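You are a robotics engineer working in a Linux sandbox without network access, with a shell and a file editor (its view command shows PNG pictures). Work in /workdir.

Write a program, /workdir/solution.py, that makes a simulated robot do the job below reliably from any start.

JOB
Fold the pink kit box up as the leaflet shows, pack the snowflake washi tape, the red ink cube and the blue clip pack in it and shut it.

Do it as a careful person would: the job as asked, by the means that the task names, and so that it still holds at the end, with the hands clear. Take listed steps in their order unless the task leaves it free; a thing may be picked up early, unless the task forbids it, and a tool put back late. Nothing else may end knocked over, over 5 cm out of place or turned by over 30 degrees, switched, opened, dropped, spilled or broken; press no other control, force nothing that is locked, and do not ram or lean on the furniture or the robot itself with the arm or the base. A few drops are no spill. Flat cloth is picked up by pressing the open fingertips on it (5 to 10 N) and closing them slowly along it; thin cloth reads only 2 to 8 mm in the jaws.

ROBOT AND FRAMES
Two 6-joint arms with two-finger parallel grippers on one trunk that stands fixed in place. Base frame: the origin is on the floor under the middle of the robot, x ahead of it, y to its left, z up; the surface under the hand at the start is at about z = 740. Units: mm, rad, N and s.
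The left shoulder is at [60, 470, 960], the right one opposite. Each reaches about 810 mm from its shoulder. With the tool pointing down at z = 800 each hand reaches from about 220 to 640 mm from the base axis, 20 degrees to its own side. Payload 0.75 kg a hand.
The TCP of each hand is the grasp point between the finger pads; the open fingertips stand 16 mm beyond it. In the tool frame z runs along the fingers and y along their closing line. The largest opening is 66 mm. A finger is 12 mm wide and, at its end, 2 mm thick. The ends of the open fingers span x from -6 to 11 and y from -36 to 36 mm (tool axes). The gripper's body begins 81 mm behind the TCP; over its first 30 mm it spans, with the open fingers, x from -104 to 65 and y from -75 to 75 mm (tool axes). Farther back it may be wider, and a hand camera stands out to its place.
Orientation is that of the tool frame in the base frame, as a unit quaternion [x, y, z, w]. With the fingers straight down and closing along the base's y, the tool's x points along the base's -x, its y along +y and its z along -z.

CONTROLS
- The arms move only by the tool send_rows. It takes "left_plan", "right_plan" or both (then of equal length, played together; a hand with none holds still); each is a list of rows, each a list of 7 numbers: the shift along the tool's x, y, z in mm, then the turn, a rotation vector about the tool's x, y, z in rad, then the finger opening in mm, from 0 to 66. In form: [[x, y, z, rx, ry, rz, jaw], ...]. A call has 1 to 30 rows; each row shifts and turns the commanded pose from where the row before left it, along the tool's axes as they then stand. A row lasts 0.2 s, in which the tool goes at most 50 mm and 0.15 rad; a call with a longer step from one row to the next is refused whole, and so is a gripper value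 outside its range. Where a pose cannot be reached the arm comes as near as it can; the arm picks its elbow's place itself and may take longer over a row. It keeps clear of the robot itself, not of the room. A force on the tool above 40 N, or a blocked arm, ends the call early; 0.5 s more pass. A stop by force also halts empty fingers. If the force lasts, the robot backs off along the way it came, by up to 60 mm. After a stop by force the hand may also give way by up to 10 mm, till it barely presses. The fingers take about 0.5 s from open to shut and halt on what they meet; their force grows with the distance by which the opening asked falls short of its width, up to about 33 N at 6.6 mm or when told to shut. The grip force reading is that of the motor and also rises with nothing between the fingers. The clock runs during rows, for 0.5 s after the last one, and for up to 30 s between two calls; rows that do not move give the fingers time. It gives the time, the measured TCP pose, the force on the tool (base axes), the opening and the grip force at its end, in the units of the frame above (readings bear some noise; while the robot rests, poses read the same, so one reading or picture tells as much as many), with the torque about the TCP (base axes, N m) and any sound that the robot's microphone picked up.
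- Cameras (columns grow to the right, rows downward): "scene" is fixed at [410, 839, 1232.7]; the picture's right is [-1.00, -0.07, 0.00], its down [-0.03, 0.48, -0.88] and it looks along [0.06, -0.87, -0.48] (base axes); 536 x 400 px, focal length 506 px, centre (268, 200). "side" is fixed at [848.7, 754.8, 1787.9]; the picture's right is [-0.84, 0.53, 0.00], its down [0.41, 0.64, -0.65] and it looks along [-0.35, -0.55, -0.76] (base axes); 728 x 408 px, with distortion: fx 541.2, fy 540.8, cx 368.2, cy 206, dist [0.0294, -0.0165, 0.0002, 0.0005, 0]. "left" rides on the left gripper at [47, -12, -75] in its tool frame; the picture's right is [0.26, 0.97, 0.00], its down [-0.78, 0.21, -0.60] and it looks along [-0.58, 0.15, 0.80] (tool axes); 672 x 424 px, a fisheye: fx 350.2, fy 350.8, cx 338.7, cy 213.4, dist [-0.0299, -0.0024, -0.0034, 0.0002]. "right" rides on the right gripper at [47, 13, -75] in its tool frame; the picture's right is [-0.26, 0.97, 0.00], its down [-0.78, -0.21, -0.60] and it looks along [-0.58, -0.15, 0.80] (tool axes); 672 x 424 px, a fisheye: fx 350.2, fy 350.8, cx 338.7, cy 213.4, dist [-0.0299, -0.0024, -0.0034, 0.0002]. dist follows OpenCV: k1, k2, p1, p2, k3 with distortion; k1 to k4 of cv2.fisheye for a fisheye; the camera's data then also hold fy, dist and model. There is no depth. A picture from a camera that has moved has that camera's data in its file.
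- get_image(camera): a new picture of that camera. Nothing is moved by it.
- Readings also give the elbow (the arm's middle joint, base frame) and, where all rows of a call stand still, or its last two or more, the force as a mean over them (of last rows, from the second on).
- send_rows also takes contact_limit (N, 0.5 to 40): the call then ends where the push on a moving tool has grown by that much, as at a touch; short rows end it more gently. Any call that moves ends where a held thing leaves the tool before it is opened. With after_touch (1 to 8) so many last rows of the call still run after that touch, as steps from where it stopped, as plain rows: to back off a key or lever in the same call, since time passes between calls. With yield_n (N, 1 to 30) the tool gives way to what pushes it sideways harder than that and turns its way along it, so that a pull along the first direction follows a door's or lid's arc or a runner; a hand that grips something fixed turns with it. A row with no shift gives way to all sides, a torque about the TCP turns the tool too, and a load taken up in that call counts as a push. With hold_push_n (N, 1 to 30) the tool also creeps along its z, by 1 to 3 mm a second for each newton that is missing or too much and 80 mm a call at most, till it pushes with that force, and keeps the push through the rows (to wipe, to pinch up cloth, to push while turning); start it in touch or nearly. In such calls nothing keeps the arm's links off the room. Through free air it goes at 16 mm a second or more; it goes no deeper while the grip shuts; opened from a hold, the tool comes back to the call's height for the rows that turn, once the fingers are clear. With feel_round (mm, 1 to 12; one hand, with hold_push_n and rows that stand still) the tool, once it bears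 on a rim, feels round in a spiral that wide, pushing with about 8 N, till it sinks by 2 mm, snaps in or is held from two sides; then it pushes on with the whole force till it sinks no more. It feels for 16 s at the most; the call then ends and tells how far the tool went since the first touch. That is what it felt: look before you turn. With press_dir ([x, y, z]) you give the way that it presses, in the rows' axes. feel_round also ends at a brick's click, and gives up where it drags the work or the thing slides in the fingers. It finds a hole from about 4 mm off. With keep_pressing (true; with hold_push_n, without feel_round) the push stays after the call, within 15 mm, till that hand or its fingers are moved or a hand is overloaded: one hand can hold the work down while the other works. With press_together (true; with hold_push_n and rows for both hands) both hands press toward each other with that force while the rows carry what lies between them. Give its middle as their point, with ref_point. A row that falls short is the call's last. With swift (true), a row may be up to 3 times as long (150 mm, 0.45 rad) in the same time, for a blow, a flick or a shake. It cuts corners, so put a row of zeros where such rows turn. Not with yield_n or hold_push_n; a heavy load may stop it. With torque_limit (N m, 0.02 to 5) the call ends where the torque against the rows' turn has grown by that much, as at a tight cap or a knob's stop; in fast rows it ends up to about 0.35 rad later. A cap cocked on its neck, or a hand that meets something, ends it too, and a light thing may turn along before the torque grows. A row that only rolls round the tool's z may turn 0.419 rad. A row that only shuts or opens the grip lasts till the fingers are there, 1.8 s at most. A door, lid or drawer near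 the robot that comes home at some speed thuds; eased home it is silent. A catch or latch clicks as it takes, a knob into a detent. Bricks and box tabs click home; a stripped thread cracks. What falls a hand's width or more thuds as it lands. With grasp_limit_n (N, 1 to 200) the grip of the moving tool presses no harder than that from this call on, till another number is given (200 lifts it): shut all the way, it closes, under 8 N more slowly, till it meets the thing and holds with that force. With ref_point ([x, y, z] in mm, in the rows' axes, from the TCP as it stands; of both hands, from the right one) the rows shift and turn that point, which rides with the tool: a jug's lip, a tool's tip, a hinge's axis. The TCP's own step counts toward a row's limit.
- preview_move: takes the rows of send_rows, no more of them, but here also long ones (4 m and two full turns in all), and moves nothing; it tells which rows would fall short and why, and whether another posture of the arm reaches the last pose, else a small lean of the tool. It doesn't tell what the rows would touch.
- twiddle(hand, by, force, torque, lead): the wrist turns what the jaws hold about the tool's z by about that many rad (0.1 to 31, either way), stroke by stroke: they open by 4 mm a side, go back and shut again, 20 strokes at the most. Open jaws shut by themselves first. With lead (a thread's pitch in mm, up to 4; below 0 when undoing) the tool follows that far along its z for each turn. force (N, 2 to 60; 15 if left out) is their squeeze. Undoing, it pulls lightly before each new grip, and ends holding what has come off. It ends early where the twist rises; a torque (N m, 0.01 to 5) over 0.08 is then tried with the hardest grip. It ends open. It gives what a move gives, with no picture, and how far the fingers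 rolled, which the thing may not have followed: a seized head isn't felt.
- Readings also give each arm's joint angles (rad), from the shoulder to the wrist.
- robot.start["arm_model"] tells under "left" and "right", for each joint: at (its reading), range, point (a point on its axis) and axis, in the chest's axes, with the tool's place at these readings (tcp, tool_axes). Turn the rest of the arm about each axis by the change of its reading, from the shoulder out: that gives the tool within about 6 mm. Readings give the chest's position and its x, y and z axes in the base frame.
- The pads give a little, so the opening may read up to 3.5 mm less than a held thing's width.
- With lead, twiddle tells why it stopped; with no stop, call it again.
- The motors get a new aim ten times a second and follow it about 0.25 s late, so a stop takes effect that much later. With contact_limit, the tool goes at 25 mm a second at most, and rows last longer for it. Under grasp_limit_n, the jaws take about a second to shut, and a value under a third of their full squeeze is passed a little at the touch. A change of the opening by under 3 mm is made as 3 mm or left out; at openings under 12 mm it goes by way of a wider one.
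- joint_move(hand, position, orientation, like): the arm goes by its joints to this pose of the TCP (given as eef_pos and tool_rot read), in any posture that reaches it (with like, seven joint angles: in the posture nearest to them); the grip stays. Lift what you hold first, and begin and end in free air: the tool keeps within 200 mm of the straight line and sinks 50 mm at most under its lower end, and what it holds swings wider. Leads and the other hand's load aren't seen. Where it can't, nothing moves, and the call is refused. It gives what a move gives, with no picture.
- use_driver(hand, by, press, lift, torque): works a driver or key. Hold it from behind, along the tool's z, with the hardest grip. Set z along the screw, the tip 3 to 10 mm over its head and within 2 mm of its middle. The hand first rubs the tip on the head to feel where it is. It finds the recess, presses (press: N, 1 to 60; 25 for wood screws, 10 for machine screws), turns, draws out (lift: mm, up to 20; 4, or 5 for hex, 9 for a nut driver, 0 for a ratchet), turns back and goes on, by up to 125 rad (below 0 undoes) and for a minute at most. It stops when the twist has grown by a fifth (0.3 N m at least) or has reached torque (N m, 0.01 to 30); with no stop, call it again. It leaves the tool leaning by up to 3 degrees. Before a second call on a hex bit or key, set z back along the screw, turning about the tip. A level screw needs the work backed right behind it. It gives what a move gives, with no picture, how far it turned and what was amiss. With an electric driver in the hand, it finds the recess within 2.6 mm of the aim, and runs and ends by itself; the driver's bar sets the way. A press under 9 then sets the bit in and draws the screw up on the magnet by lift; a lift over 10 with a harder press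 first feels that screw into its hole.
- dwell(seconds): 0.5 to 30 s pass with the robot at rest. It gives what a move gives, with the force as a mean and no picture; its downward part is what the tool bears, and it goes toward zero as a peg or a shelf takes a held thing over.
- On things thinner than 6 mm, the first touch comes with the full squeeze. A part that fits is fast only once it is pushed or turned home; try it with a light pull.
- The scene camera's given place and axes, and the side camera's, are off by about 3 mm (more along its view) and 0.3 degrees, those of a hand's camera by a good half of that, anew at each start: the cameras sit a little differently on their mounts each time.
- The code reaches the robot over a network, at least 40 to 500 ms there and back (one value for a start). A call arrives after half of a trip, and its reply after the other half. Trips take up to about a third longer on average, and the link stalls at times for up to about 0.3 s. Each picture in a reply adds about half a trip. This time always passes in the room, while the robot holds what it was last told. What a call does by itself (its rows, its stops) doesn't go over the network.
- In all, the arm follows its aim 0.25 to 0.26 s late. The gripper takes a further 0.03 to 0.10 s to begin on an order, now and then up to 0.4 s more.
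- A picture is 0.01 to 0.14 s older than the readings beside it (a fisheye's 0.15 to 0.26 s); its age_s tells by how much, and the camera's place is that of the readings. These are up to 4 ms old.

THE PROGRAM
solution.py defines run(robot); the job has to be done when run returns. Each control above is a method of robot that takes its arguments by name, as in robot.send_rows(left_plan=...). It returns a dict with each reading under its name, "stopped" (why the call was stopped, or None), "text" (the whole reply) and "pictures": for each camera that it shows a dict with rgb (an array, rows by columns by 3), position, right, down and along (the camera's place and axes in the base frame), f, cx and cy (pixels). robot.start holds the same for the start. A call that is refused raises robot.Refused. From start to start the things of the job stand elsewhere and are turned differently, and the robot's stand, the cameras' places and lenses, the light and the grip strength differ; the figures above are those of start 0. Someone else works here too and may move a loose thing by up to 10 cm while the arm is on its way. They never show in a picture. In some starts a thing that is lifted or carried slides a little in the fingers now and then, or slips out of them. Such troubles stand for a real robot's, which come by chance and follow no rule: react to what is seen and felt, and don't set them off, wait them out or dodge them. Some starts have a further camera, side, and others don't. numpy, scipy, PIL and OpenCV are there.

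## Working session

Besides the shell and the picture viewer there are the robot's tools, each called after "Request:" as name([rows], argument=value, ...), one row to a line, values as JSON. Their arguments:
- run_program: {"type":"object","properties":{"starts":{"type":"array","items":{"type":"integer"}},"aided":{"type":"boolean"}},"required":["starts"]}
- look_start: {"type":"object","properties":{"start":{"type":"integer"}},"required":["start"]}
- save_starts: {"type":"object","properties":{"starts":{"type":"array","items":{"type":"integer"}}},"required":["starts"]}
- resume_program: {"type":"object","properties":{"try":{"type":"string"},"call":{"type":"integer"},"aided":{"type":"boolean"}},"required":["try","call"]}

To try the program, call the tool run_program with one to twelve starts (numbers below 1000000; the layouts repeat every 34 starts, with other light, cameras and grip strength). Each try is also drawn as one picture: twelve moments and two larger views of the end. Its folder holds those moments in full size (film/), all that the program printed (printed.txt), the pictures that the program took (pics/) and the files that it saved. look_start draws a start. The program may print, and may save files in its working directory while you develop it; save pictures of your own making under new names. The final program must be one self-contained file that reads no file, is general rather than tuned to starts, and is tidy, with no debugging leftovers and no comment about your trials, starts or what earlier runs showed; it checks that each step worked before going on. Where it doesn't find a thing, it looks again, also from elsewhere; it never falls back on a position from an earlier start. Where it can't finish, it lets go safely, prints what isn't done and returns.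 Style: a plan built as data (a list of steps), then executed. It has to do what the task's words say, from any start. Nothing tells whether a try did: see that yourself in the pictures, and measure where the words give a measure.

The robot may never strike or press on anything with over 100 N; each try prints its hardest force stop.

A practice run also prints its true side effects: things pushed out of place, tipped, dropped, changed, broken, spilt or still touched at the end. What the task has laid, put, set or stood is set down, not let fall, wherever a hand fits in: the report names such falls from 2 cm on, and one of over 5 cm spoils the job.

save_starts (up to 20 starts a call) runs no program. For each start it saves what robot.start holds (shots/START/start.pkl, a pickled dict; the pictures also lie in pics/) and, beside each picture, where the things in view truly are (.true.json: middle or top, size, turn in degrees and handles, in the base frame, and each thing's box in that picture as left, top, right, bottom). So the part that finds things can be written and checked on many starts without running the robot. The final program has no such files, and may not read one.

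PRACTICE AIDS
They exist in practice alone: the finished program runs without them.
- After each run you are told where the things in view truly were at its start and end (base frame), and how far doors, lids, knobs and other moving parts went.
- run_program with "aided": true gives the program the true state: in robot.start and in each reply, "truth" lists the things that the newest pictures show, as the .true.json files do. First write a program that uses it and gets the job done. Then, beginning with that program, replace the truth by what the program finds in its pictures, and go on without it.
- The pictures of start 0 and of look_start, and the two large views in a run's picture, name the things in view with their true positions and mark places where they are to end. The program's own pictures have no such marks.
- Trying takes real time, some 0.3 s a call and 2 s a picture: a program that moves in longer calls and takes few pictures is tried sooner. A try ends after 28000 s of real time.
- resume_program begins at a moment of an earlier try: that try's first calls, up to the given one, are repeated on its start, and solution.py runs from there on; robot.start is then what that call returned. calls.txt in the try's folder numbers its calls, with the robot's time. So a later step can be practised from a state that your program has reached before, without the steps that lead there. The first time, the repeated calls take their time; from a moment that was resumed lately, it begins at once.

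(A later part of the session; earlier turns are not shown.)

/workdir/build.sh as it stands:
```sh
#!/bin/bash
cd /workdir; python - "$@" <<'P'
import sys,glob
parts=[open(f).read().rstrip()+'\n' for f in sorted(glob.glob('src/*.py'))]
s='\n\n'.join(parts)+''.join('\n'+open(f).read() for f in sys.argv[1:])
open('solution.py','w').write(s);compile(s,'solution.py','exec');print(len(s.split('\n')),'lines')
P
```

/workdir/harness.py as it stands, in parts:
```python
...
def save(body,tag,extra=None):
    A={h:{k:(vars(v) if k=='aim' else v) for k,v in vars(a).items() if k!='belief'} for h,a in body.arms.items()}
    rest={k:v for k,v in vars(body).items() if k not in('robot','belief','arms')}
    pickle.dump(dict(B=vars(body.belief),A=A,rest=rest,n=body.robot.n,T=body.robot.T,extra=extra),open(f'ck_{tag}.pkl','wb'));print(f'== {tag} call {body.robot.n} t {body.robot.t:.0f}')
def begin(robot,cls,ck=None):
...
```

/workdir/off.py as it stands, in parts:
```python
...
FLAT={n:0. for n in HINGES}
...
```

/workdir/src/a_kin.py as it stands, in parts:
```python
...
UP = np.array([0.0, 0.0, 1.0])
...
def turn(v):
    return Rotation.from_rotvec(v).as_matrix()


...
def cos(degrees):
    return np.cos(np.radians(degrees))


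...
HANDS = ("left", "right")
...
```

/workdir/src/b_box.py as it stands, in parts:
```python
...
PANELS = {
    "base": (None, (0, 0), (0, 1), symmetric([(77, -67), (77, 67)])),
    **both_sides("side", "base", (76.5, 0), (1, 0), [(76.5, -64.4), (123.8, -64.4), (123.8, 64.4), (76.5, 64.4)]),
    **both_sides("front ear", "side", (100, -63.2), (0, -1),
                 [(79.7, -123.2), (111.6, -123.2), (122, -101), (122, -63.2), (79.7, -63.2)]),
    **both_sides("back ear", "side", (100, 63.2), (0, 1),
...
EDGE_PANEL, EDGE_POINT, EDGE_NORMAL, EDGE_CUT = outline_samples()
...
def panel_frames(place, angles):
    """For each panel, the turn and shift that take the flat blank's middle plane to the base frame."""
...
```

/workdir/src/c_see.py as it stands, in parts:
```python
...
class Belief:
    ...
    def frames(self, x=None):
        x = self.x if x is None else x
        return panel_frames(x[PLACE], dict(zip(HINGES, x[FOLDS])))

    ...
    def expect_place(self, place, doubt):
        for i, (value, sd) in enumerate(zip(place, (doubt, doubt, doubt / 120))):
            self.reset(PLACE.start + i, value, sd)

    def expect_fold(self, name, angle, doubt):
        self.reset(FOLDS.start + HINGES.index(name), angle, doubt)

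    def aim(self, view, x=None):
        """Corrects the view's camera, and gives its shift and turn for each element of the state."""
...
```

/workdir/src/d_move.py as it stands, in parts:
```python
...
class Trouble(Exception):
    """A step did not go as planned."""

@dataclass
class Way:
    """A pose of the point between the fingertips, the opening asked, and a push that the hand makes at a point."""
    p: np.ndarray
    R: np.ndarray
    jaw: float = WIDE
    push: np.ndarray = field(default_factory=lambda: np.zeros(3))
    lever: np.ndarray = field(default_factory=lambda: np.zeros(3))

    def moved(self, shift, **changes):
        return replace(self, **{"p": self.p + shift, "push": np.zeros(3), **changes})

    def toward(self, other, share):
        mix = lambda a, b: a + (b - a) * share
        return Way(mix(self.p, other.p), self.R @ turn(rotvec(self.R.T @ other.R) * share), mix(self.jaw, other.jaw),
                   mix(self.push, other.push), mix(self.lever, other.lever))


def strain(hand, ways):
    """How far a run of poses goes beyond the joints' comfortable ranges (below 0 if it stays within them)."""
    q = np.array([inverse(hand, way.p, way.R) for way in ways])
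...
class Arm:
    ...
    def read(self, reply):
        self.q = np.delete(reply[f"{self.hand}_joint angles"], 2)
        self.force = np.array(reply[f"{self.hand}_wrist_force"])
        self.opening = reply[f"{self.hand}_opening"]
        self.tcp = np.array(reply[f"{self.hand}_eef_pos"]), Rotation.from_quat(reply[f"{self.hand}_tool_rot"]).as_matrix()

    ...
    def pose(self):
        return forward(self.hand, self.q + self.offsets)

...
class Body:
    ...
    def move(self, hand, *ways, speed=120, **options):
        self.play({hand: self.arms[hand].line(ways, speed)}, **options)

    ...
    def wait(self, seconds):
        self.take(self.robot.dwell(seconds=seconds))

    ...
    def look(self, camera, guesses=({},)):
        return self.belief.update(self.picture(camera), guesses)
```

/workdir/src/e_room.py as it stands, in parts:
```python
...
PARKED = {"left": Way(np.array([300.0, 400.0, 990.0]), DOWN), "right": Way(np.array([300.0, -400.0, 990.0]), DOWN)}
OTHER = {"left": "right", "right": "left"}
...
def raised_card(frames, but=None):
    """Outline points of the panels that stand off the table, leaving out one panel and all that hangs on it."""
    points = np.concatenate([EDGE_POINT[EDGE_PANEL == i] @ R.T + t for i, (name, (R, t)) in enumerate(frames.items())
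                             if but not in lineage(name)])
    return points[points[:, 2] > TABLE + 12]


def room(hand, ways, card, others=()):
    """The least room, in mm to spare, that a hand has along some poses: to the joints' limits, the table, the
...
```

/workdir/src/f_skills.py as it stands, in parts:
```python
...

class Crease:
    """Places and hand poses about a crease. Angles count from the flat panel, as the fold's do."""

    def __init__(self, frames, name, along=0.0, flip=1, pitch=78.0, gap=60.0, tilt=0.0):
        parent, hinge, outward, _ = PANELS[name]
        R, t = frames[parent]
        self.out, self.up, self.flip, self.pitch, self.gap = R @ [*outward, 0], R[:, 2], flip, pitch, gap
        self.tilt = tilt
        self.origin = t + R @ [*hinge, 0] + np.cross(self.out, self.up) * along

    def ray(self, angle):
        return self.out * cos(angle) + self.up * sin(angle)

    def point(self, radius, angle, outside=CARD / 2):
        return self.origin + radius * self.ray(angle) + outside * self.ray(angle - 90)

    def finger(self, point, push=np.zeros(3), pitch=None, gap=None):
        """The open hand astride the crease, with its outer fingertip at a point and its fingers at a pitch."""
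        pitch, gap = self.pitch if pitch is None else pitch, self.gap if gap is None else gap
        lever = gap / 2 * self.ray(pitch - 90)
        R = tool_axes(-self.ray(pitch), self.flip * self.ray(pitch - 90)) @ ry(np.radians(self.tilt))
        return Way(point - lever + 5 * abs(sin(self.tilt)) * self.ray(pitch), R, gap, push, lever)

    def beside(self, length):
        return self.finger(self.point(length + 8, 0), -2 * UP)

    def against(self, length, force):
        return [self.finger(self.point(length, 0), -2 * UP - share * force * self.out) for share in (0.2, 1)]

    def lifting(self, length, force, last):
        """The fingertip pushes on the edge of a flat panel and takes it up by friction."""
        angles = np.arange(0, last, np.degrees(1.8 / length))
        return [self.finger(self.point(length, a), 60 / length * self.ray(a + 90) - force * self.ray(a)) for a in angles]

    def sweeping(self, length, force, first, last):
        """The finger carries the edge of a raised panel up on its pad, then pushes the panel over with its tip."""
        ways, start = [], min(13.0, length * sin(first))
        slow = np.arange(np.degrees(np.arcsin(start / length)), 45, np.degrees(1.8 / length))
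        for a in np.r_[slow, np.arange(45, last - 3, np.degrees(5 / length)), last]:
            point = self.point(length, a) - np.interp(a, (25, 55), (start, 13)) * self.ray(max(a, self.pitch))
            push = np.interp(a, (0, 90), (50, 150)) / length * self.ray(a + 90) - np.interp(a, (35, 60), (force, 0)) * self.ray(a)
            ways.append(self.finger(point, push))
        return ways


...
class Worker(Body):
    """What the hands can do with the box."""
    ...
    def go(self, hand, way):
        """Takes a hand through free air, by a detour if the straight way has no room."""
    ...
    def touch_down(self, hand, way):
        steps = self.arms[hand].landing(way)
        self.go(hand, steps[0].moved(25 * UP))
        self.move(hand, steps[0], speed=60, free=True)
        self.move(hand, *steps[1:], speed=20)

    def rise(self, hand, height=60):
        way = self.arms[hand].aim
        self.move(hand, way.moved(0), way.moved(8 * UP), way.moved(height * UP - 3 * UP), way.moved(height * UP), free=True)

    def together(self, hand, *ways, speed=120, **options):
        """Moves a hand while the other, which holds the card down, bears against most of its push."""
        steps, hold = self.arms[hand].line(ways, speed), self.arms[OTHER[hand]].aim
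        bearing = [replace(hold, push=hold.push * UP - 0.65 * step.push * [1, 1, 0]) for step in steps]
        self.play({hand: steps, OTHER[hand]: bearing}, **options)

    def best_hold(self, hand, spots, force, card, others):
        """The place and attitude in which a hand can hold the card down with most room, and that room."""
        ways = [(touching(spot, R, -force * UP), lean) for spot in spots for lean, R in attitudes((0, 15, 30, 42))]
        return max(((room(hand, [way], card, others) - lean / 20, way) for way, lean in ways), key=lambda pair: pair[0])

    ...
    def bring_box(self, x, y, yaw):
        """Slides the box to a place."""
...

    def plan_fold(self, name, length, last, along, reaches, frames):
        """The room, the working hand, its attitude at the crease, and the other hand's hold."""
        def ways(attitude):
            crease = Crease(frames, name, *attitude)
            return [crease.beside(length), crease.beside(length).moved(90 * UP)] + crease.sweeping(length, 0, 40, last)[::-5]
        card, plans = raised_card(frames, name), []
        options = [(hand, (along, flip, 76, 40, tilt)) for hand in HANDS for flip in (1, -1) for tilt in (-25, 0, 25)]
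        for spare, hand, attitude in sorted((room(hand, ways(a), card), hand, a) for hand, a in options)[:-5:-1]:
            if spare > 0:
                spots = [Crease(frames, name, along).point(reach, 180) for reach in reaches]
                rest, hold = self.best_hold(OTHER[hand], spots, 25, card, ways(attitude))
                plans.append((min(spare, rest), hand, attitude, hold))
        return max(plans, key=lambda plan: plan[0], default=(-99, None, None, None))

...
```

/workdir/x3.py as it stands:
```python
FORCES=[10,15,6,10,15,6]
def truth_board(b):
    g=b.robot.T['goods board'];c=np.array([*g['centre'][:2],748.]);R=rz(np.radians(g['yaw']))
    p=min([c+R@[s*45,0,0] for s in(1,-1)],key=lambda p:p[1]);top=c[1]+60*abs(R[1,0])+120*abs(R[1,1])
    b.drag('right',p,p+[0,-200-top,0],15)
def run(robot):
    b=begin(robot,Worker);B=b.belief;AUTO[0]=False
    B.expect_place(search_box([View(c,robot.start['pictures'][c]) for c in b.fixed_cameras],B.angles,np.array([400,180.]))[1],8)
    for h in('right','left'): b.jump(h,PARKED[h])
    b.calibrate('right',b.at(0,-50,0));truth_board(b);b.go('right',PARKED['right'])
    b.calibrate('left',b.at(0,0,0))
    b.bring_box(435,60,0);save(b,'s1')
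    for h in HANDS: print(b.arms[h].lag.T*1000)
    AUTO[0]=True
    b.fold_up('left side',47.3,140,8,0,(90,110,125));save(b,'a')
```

```bash
cd /workdir
python - <<'E'
s=open('src/f_skills.py').read()
a=s.index('class Crease:');b=s.index('    def ray(')
s=s[:a]+'''@dataclass
class Crease:
    """Places and hand poses about a crease. Angles count from the flat panel, as the fold's do; with back, the
    panel stays put and the rest of the box turns about it."""
    name: str
    back: bool = False
    along: float = 0.0
    flip: int = 1
    pitch: float = 76.0
    gap: float = 40.0
    tilt: float = 0.0

    def placed(self, frames):
        parent, hinge, outward, _ = PANELS[self.name]
        R, t = frames[parent]
        self.out, self.up = R @ [*outward, 0] * (-1 if self.back else 1), R[:, 2]
        self.origin = t + R @ [*hinge, 0] + np.cross(self.out, self.up) * self.along
        return self

'''+s[b:]
a=s.index('    def lifting(');b=s.index('    def sweeping(')
s=s[:a]+'''    def lifting(self, length, force, last):
        """The fingertip pushes on the edge of a flat panel and takes it up by friction."""
        arcs = np.cumsum(np.minimum(np.arange(1, 99), 5.0))
        angles = np.degrees(arcs / length)
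        return [self.finger(self.point(length, a), 120 / length * self.ray(a + 90) - force * self.ray(a))
                for a in angles[angles < last]]

'''+s[b:]
a=s.index('    def plan_fold(')
s=s[:a]+'''    def plan_pair(self, crease, ways, reaches, frames, swept=np.zeros((0, 3))):
        """The room, the hand and its attitude for work at a crease, and how the other hand holds the card down."""
        card, plans = raised_card(frames, None if crease.back else crease.name), []
        creases = [replace(crease, flip=flip, tilt=tilt).placed(frames) for flip in (1, -1) for tilt in (-38, -22, 0, 22, 38)]
        options = [(room(hand, ways(c), card) - abs(c.tilt) / 8, hand, c) for hand in HANDS for c in creases]
        for spare, hand, c in sorted(options, key=lambda option: -option[0])[:4]:
            if spare > -10:
                spots = [c.point(reach, 180) for reach in reaches]
                rest, hold = self.best_hold(OTHER[hand], spots, 20, np.vstack([card, swept]), ways(c))
                plans.append((min(spare, rest), hand, c, hold))
        return max(plans, key=lambda plan: plan[0], default=(-99, None, None, None))

    def take_up(self, plan, length):
        """Brings the hands to work at a crease: one holds the card down, the other waits over the panel's edge."""
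        spare, hand, crease, hold = plan
        print('   plan', round(spare), hand, crease, hold and hold.R[:, 2])
        if spare < -8:
            raise Trouble("there is no room for both hands")
        holder = OTHER[hand]
        self.go(holder, PARKED[holder])
        self.go(hand, crease.beside(length).moved(90 * UP))
        self.touch_down(holder, hold)
        self.look(hand)
        return hand, crease.placed(self.belief.frames())

    def plan_prime(self, side, frames):
        crease = Crease(side, back=True).placed(frames)
        points = np.concatenate([EDGE_POINT[EDGE_PANEL == i][::2] @ R.T + t for i, (R, t) in enumerate(frames.values())])
        points = points[(points - crease.origin) @ crease.out > 20] - crease.origin
        swept = points @ turn(np.cross(crease.out, UP) * np.radians(40)).T + crease.origin
        ways = lambda c: [c.beside(200), c.beside(200).moved(90 * UP)] + c.lifting(200, 0, 40)[::-7]
        return self.plan_pair(crease, ways, (20,), frames, swept)

    def prime(self, side):
        """Starts a side's fold: it is held flat while the rest of the blank is tilted up by its far edge."""
        opposite = self.belief.angles[side.replace(side[:-5], OTHER[side[:-5]])]
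        length, force = 153 + 47.3 * cos(min(opposite, 16)), 7 if opposite < 4 else 3.5
        hand, crease = self.take_up(self.plan_prime(side, self.belief.frames()), length)
        arm = self.arms[hand]
        self.touch_down(hand, crease.beside(length))
        self.together(hand, *crease.against(length, force), speed=20)
        crease.origin += crease.out * np.clip((arm.pose[0] - arm.aim.p) @ crease.out, -6, 6)
        lift = crease.lifting(length, force, 40)
        self.together(hand, *lift)
        self.together(hand, *lift[:len(lift) // 3:-2])
        self.together(hand, arm.aim.moved(10 * crease.out), arm.aim.moved(10 * crease.out + 40 * UP))
        self.move(OTHER[hand], self.arms[OTHER[hand]].aim.moved(0), self.arms[OTHER[hand]].aim.moved(12 * UP), speed=20)
        self.rise(OTHER[hand])
        self.go(hand, crease.beside(length).moved(90 * UP))
        self.belief.expect_place(self.belief.place, 4)
        self.belief.expect_fold(side, 15, 10)
        self.look(hand, [{side: a} for a in (3, 20)])

    def plan_fold(self, name, length, last, reaches, frames):
        ways = lambda c: [c.beside(length), c.beside(length).moved(90 * UP)] + c.sweeping(length, 0, 40, last)[::-5]
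        return self.plan_pair(Crease(name), ways, reaches, frames)

    def fold_up(self, name, length, last, seconds, reaches):
        """Sweeps a panel that stands a little off the table over to an angle and holds it there for a while."""
        hand, crease = self.take_up(self.plan_fold(name, length, last, reaches, self.belief.frames()), length)
        angle = self.belief.angles[name]
        sweep = crease.sweeping(length, 7, angle, last)
        self.touch_down(hand, crease.beside(length))
        self.together(hand, *crease.against(length * cos(min(angle, 16)), 7), speed=20)
        self.together(hand, *sweep)
        self.wait(seconds)
        back = [way.moved(0) for way in sweep[::-3] if (way.p - crease.origin) @ crease.out < -crease.gap / 2 + 12]
        self.together(hand, *back, back[-1].moved(12 * crease.out + 10 * UP), back[-1].moved(12 * crease.out + 70 * UP))
        self.together(hand, crease.beside(length).moved(90 * UP))
        self.look(hand, [{name: a} for a in (5, 25, 50, 80, 105)])
        self.rise(OTHER[hand])
'''
open('src/f_skills.py','w').write(s)
E
cat > t12.py <<'E'
from off import *
w=Worker.__new__(Worker)
for yaw in(0,12):
  for y in(50,):
    for x in(355,380,405,430):
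        F=lambda a:panel_frames((x,y,np.radians(yaw)),{**FLAT,**a});o=[]
        for p in(w.plan_prime('left side',F({})),w.plan_prime('right side',F({})),w.plan_fold('left side',47.3,142,(90,110,125),F({'right side':15})),w.plan_fold('right side',47.3,142,(90,110,125),F({'left side':80})),w.plan_fold('left side',47.3,142,(90,110,125),F({'right side':80}))):
            o.append(f"{p[0]:4.0f} {p[1][0]}{p[2].tilt:3.0f}" if p[1] else ' -')
        print(yaw,x,y,' | '.join(o),flush=True)
E
echo "primeNear primeFar foldNear foldFar foldNear2nd"; python t12.py
```

```text
primeNear primeFar foldNear foldFar foldNear2nd
0 355 50   14 l-38 |  - |  - |    9 l-38 |  -
0 380 50    2 l-38 |  - |  - |    2 l-38 |  -
0 405 50  - |    2 l  0 |    2 r  0 |  - |   -2 r 22
0 430 50  - |   13 r-22 |   11 r 22 |  - |    8 r 22
12 355 50   17 l 22 |  - |  - |    5 l-38 |  -
12 380 50   14 l-38 |  - |  - |    5 l-38 |  -
12 405 50   -8 l-38 |    7 r 22 |    6 r 22 |   -8 l-38 |    4 r-38
12 430 50  - |   20 r  0 |   12 r 22 |  - |    1 r-22
```

```bash
cd /workdir; cat > x4.py <<'E'
def run(robot):
    b=begin(robot,Worker,'/workdir/runs/029_start29/ck_s1.pkl');B=b.belief;T=b.robot.T
    b.bring_box(360,50,8);b.prime('left side');save(b,'p1')
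    b.bring_box(434,50,5);b.prime('right side');save(b,'p2')
    b.fold_up('left side',47.3,144,8,(90,110,125));save(b,'a')
    b.bring_box(355,50,5)
    b.fold_up('right side',47.3,144,8,(90,110,125));save(b,'b')
E
./build.sh harness.py x4.py
```

```text
1087 lines
```

Request:
resume_program(try="029_start29", call=38, aided=true)

```text
start 29: the program crashed; ended at 293 s after 89 calls; force stops 0; side effects: kb board was pushed out of place; picture: runs/032_start29/film.png
truly, at the start (base frame, mm): pink kit box middle [396.0, 140.0, 741.0], turned -16.0 degrees; snowflake washi tape middle [475.0, -236.0, 757.0], turned -97.0 degrees; pink kit box inside top [396.0, 142.0, 743.0], turned -16.0 degrees; red ink cube middle [400.0, -213.0, 757.0], turned 71.0 degrees; blue clip pack middle [336.0, -166.0, 757.0], turned 57.0 degrees; goods board middle [403.0, -205.0, 744.0], turned 63.0 degrees; pink kit box front wall middle [371.0, 53.0, 741.0], turned to -0.0 degrees (shut 90.0, open 0.0); pink kit box left front ear middle [275.0, 78.0, 741.0], turned to -0.0 degrees (shut 90.0, open 0.0); pink kit box wall top middle [364.0, 27.0, 741.0], turned to -0.0 degrees (shut 90.0, open 0.0); pink kit box inner wall middle [357.0, 2.0, 741.0], turned to 0.0 degrees (shut 90.0, open 0.0); pink kit box left side middle [299.0, 167.0, 741.0], turned to -0.0 degrees (shut 90.0, open 0.0); pink kit box right front ear middle [467.0, 24.0, 741.0], turned to -0.0 degrees (shut 90.0, open 0.0); pink kit box back wall middle [420.0, 227.0, 741.0], turned to -0.0 degrees (shut 90.0, open 0.0); pink kit box right side middle [492.0, 113.0, 741.0], turned to -0.0 degrees (shut 90.0, open 0.0); pink kit box left back ear middle [324.0, 254.0, 741.0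], turned to 0.0 degrees (shut 90.0, open 0.0); pink kit box right back ear middle [516.0, 200.0, 741.0], turned to 0.0 degrees (shut 90.0, open 0.0)
truly, at the end (base frame, mm): pink kit box middle [445.0, 56.0, 742.0], turned 6.0 degrees; snowflake washi tape middle [474.0, -326.0, 757.0], turned -93.0 degrees; pink kit box inside top [444.0, 58.0, 743.0], turned 6.0 degrees; red ink cube middle [398.0, -304.0, 757.0], turned 75.0 degrees; blue clip pack middle [331.0, -263.0, 757.0], turned 61.0 degrees; pink kit box right side middle [544.0, 67.0, 746.0], turned to 10.3 degrees (shut 90.0, open 0.0); pink kit box back wall middle [435.0, 146.0, 741.0], turned to -0.0 degrees (shut 90.0, open 0.0); pink kit box left side middle [365.0, 48.0, 765.0], turned to 81.9 degrees (shut 90.0, open 0.0); pink kit box front wall middle [454.0, -33.0, 742.0], turned to 0.3 degrees (shut 90.0, open 0.0); pink kit box right back ear middle [534.0, 156.0, 746.0], turned to 0.3 degrees (shut 90.0, open 0.0); pink kit box left back ear middle [355.0, 137.0, 765.0], turned to -0.5 degrees (shut 90.0, open 0.0); pink kit box wall top middle [457.0, -60.0, 742.0], turned to -0.0 degrees (shut 90.0, open 0.0); pink kit box right front ear middle [553.0, -25.0, 746.0], turned to 0.2 degrees (shut 90.0, open 0.0); pink kit box left front ear middle [375.0, -44.0, 765.0], turned to -0.5 degrees (shut 90.0, open 0.0); pink kit box inner wall middle [460.0, -87.0, 742.0], turned to -0.0 degrees (shut 90.0, open 0.0); pink kit box lid middle [426.0, 231.0, 741.0], turned to 0.0 degrees (shut 90.0, open 0.0)
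truly, parts that move: pink kit box front wall turns from 90 (shut) to 0 (open) degrees: -0 at the start, -0 to 3.2 on the way, 0.3 at the end; pink kit box left front ear turns from 90 (shut) to 0 (open) degrees: -0 at the start, -8.7 to -0 on the way, -0.5 at the end; pink kit box wall top turns from 90 (shut) to 0 (open) degrees: -0 at the start, -0 to -0 on the way, -0 at the end; pink kit box inner wall turns from 90 (shut) to 0 (open) degrees: 0 at the start, 0 to 0 on the way, -0 at the end; pink kit box left side turns from 90 (shut) to 0 (open) degrees: -0 at the start, -0 to 138.7 on the way, 81.9 at the end; pink kit box right front ear turns from 90 (shut) to 0 (open) degrees: -0 at the start, -0.2 to 0.2 on the way, 0.2 at the end; pink kit box back wall turns from 90 (shut) to 0 (open) degrees: -0 at the start, -0 to 10.4 on the way, -0 at the end; pink kit box right side turns from 90 (shut) to 0 (open) degrees: -0 at the start, -0 to 35.1 on the way, 10.3 at the end
ft ok (152, 157) [353.7  50.2   6.4] 
67 prime:973 l 356,48,6  |@105,1,9 e -0,1,2 F 7,1,4 o40.6
68 prime:976 l 357,48,6 z3 t2 ls=2 llw=1 |@42,-7,125 e -20,-7,-7 F 3,-4,-1 o40.1
69 prime:977 l 357,48,6 z3 t2  |@74,-11,46 e -26,-11,-6 F -3,2,1 o40.1
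70 prime:978 l 357,48,6 z3 t2  |@111,2,91 e 1,2,-1 F 1,0,-1 o40.1
71 prime:979 r 357,48,6 ls=6 |@-97,1,15 e -1,1,-1 F 1,1,-2 o0.0
   look 74 left ok (155, 156) [353.7  50.3   6.4] 
== p1 call 74 t 165
   look 81 scene ok (292, 298) [435.1  49.8  10.4] 
   look 83 left ok (200, 197) [429.8  49.5  10.6] 
   look 90 scene ok (296, 310) [446.   58.8   6.7] 
   look 92 left ok (248, 248) [442.2  59.1   6.9] 
   plan 10 right Crease(name='right side', back=True, along=0.0, flip=-1, pitch=76.0, gap=40.0, tilt=22) [ 0.2 -0.1 -1. ]
   look 98 right ok (83, 106) [442.3  59.1   6.9] 
102 prime:973 r 445,55,7 llw=0 |@-103,-0,8 e 2,-0,2 F -5,-2,2 o40.1
103 prime:976 r 459,57,7 z45 t35 fw=3 ls=17 bw=10 rs=35 rlw=4 |@-58,-2,129 e 2,-2,-3 F -5,-3,-0 o39.8
104 prime:977 r 447,56,7 z19 t14 ls=14 bw=3 rs=14 rlw=3 |@-91,-2,54 e 7,-2,3 F -2,-0,1 o39.8
105 prime:978 r 445,55,7 z12 t8 fw=2 ls=10 bw=1 rs=8 |@-107,0,91 e 1,0,-0 F 0,-0,-1 o39.6
106 prime:979 l 445,55,6 bw=-0 rs=10 rlw=1 |@95,-0,15 e -1,-0,-1 F 1,-2,-2 o0.0
   look 109 right ok (105, 129) [442.4  58.2   6.7] ls=6/10
== p2 call 109 t 241
   plan 9 right Crease(name='left side', back=False, along=0.0, flip=-1, pitch=76.0, gap=40.0, tilt=22) [-0.3 -0.6 -0.7]
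   look 115 right ok (91, 111) [442.7  58.1   6.7] ls=6/10
119 fold_up:996 r 445,55,7  |@-102,-0,9 e 3,-0,2 F -6,-1,1 o40.3
121 fold_up:997 r 445,56,6 fw=0 lfe=-3 ls=136 lbe=-2 |@-33,3,33 e -3,3,4 F -7,-5,7 o39.8
123 fold_up:1000 r 445,56,6 lfe=-0 ls=82 lbe=-0 |@-74,-0,113 e -2,-0,1 F 1,-0,-2 o39.6
124 fold_up:1001 r 445,56,6  |@-115,1,96 e -3,1,-1 F 3,3,-0 o39.6
   look 125 right ok (60, 87) [442.6  58.1   6.7] 
== a call 126 t 288
Traceback (most recent call last):
  File "solution.py", line 1085, in run
    b.bring_box(355,50,5)
    ~~~~~~~~~~~^^^^^^^^^^
  File "solution.py", line 927, in bring_box
    self.drag(hand, start, end, 12)
    ~~~~~~~~~^^^^^^^^^^^^^^^^^^^^^^
  File "solution.py", line 879, in drag
    raise Trouble("there is no room to slide it")
<run_path>.Trouble: there is no room to slide it
```

```bash
cd /workdir; ls; wc -l src/*.py harness.py x3.py x4.py
```

```text
build.sh
cam.py
dev.py
exp1.py
exp2.py
exp3.py
exp4.py
exp5.py
exp6.py
harness.py
kin.py
lay.py
model.py
off.py
old_skills.py
pics
poses.json
ref.npy
runs
see.py
sheet.py
shots
solution.py
src
start0
t1.py
t10.py
t11.py
t12.py
t13.py
t14.py
t15.py
t2.py
t3.py
t4.py
t5.py
t6.py
t7.py
t8.py
t9.py
v
x1.py
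x2.py
x3.py
x4.py
xlib.py
   99 src/a_kin.py
  109 src/b_box.py
  249 src/c_see.py
  196 src/d_move.py
   65 src/e_room.py
  275 src/f_skills.py
   74 harness.py
   15 x3.py
    7 x4.py
 1089 total
```

```bash
cd /workdir; cat src/a_kin.py src/b_box.py
```

```text
"""Folds the pink kit box as its leaflet shows, packs the three goods and shuts the lid."""

from dataclasses import dataclass, field, replace

import cv2
import numpy as np
from scipy.spatial.transform import Rotation

UP = np.array([0.0, 0.0, 1.0])
TABLE = 740.0


def unit(v):
    v = np.asarray(v, float)
    return v / (np.linalg.norm(v, axis=-1, keepdims=True) + 1e-12)


def turn(v):
    return Rotation.from_rotvec(v).as_matrix()


def rotvec(R):
    return Rotation.from_matrix(R).as_rotvec()


def ry(a):
    c, s = np.cos(a), np.sin(a)
    return np.array([[c, 0, s], [0, 1, 0], [-s, 0, c]])


def rz(a):
    c, s = np.cos(a), np.sin(a)
    return np.array([[c, -s, 0], [s, c, 0], [0, 0, 1]])


def wrap(a):
    return (a + np.pi) % (2 * np.pi) - np.pi


def sin(degrees):
    return np.sin(np.radians(degrees))


def cos(degrees):
    return np.cos(np.radians(degrees))


# ---------------------------------------------------------------- The arms' geometry

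HANDS = ("left", "right")
UPPER_ARM, UPPER_BEND, FOREARM, HAND = 305.8, 0.1962, 300.0, 199.8
SHOULDER = {"left": np.array([60.0, 470.0, 960.0]), "right": np.array([60.0, -470.0, 960.0])}
MIRROR = {"left": -1.0, "right": 1.0}
JOINT_LOW = np.array([-2.9, -1.7, 0.36, -2.9, 0.2, -2.9])
JOINT_HIGH = np.array([2.9, 1.19, 3.0, 2.9, 2.14, 2.9])
TIPS = np.array([4.5, 0.0, 16.0])
WIDE = 66.0


def forward(hand, q):
    """The place of the point between the fingertips, and the tool's axes."""
    m = MIRROR[hand]
    base = rz(m * q[0])
    elbow = SHOULDER[hand] + base @ ry(q[1] + UPPER_BEND)[:, 2] * UPPER_ARM
    fore = base @ ry(q[1] + q[2])
    R = fore @ rz(m * q[3]) @ ry(q[4]) @ rz(m * q[5])
    return elbow + fore[:, 2] * FOREARM + R @ (TIPS + UP * HAND), R


def inverse(hand, p, R):
    """The joint angles for a pose of the fingertips; beyond reach the arm is left stretched."""
    m = MIRROR[hand]
    w = p - R @ (TIPS + UP * HAND) - SHOULDER[hand]
    azimuth = np.arctan2(w[1], w[0])
    c = min(1.0, (w @ w - UPPER_ARM ** 2 - FOREARM ** 2) / (2 * UPPER_ARM * FOREARM))
    bend = np.arccos(c)
    lift = np.arctan2(np.hypot(w[0], w[1]), w[2]) - np.arctan2(FOREARM * np.sin(bend), UPPER_ARM + FOREARM * c)
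    M = (rz(azimuth) @ ry(lift + bend)).T @ R
    return np.array([m * azimuth, lift - UPPER_BEND, bend + UPPER_BEND, m * np.arctan2(M[1, 2], M[0, 2]),
                     np.arccos(np.clip(M[2, 2], -1, 1)), m * np.arctan2(M[2, 1], -M[2, 0])])


def jacobian(hand, q, point):
    """For each joint's turn, the shift of a point that rides with the tool, and the tool's turn."""
    m = MIRROR[hand]
    base = rz(m * q[0])
    elbow = SHOULDER[hand] + base @ ry(q[1] + UPPER_BEND)[:, 2] * UPPER_ARM
    fore = base @ ry(q[1] + q[2])
    wrist = elbow + fore[:, 2] * FOREARM
    rolled = fore @ rz(m * q[3])
    axes = np.array([m * UP, base[:, 1], base[:, 1], m * fore[:, 2], rolled[:, 1], m * (rolled @ ry(q[4]))[:, 2]])
    pivots = np.array([SHOULDER[hand]] * 2 + [elbow] + [wrist] * 3)
    return np.vstack([np.cross(axes, point - pivots).T, axes.T])


def tool_axes(pointing, closing):
    z = unit(pointing)
    y = unit(closing - z * (z @ closing))
    return np.column_stack([np.cross(y, z), y, z])
# ---------------------------------------------------------------- The box

CARD = 3.0


def mirrored(points):
    return [(-x, y) for x, y in points]


def symmetric(half):
    return half + mirrored(half)[::-1]


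def both_sides(name, parent, hinge, outward, outline):
    own = lambda side, text: text if text in ("base", "lid") else f"{side} {text}"
    return {own("right", name): (own("right", parent), hinge, outward, outline),
            own("left", name): (own("left", parent), mirrored([hinge])[0], mirrored([outward])[0],
                                mirrored(outline)[::-1])}


# The flat blank, x to the box's right and y toward its lid: parent, a point of the crease, the way from the
# crease out over the panel, and the outline, counter-clockwise.
PANELS = {
    "base": (None, (0, 0), (0, 1), symmetric([(77, -67), (77, 67)])),
    **both_sides("side", "base", (76.5, 0), (1, 0), [(76.5, -64.4), (123.8, -64.4), (123.8, 64.4), (76.5, 64.4)]),
    **both_sides("front ear", "side", (100, -63.2), (0, -1),
                 [(79.7, -123.2), (111.6, -123.2), (122, -101), (122, -63.2), (79.7, -63.2)]),
    **both_sides("back ear", "side", (100, 63.2), (0, 1),
                 [(79.8, 63.2), (122, 63.2), (122, 97.5), (111.2, 118.1), (79.8, 118.1)]),
    "front wall": ("base", (0, -66.5), (0, -1), symmetric([(77, -114.8), (77, -66.5)])),
    "wall top": ("front wall", (0, -113.6), (0, -1), symmetric([(73.8, -121), (73.8, -113.6)])),
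    "inner wall": ("wall top", (0, -120.3), (0, -1), symmetric([(71, -164.8), (73.8, -120.3)])),
    "back wall": ("base", (0, 66.5), (0, 1), symmetric([(77, 66.5), (77, 114.9)])),
    "lid": ("back wall", (0, 113.4), (0, 1), symmetric([(73.4, 113.4), (73.4, 237.7)])),
    **both_sides("lid wing", "lid", (72, 175), (1, 0),
                 [(72, 119.7), (85, 123.4), (96, 134.5), (105, 148.5), (111.7, 162), (111.7, 215), (72, 231)]),
    "lid flap": ("lid", (0, 236.2), (0, 1), symmetric([(68, 236.2), (56, 276)])),
}
HINGES = [name for name in PANELS if name != "base"]


def lineage(name):
    return [] if name == "base" else lineage(PANELS[name][0]) + [name]


def outline_samples(spacing=4.0):
    """Points round each panel's outline: its number, place, outward normal and whether it is a cut edge."""
    rows = []
    for i, (name, (_, hinge, outward, outline)) in enumerate(PANELS.items()):
        creases = [(h, o) for n, (parent, h, o, _) in PANELS.items() if parent == name or (n == name and parent)]
        for a, b in zip(np.array(outline), np.roll(outline, -1, 0)):
            count = max(1, int(np.linalg.norm(b - a) / spacing))
            along = unit(b - a)
            for p in a + (b - a) * (np.arange(count)[:, None] + 0.5) / count:
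                cut = all(abs((p - h) @ o) > 1.6 or abs(along @ o) > 0.1 for h, o in creases)
                tab = name == "inner wall" and p[1] < -164 and 22 < abs(p[0]) < 62
                if not tab:
                    rows.append([i, *p, along[1], -along[0], cut])
    rows = np.array(rows, float)
    flat = np.zeros((len(rows), 1))
    return rows[:, 0].astype(int), np.c_[rows[:, 1:3], flat], np.c_[rows[:, 3:5], flat], rows[:, 5] > 0


EDGE_PANEL, EDGE_POINT, EDGE_NORMAL, EDGE_CUT = outline_samples()
MOVED_BY = np.array([[hinge in lineage(name) for hinge in HINGES] for name in PANELS])


def panel_frames(place, angles):
    """For each panel, the turn and shift that take the flat blank's middle plane to the base frame."""
    frames = {"base": (rz(place[2]), np.array([place[0], place[1], TABLE + CARD / 2]))}
    for name in HINGES:
        parent, hinge, outward, _ = PANELS[name]
        R, t = frames[parent]
        fold = turn(np.array([outward[1], -outward[0], 0.0]) * np.radians(angles[name]))
        h = np.array([*hinge, 0.0])
        frames[name] = (R @ fold, t + R @ (h - fold @ h))
    return frames


def card_hits(frames, eye, rays):
    """How far each ray goes till it meets each panel's face; infinite where it misses."""
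    reach = np.full((len(PANELS), len(rays)), np.inf)
    for i, (name, (R, t)) in enumerate(frames.items()):
        o, d = (eye - t) @ R, rays @ R
        far = (np.sign(o[2]) * CARD / 2 - o[2]) / np.where(abs(d[:, 2]) < 1e-9, 1e-9, d[:, 2])
        p = o[:2] + d[:, :2] * far[:, None]
        a = np.array(PANELS[name][3], float)
        e = np.roll(a, -1, 0) - a
        inside = (e[:, 0] * (p[:, 1:] - a[:, 1]) - e[:, 1] * (p[:, :1] - a[:, 0]) >= 0).all(1)
        reach[i] = np.where(inside & (far > 0), far, np.inf)
    return reach


def visible_edges(frames, eye):
    """The outline points that should show as an edge of pink: their numbers, places and outward normals."""
    R = np.array([f[0] for f in frames.values()])[EDGE_PANEL]
    t = np.array([f[1] for f in frames.values()])[EDGE_PANEL]
    p = np.einsum("nij,nj->ni", R, EDGE_POINT) + t
    out = np.einsum("nij,nj->ni", R, EDGE_NORMAL)
    view = unit(eye - p)
    facing = (R[:, :, 2] * view).sum(1)
    p += R[:, :, 2] * np.sign(facing)[:, None] * CARD / 2
    distance = np.linalg.norm(p - eye, axis=1)
    across = unit(out - view * (out * view).sum(1)[:, None])
    seen = card_hits(frames, eye, unit(p - out * 0.5 - eye)).min(0) > distance - 2.5
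    beyond = card_hits(frames, eye, unit(p + across * 3.5 - eye)).min(0)
    dark_rim = EDGE_CUT & ((out * view).sum(1) > 0.5) & (beyond > distance + 4)
    keep = seen & (abs(facing) > 0.12) & (np.isinf(beyond) | dark_rim)
    return np.flatnonzero(keep), p[keep], np.cross(R[:, :, 2], out)[keep], across[keep]
```

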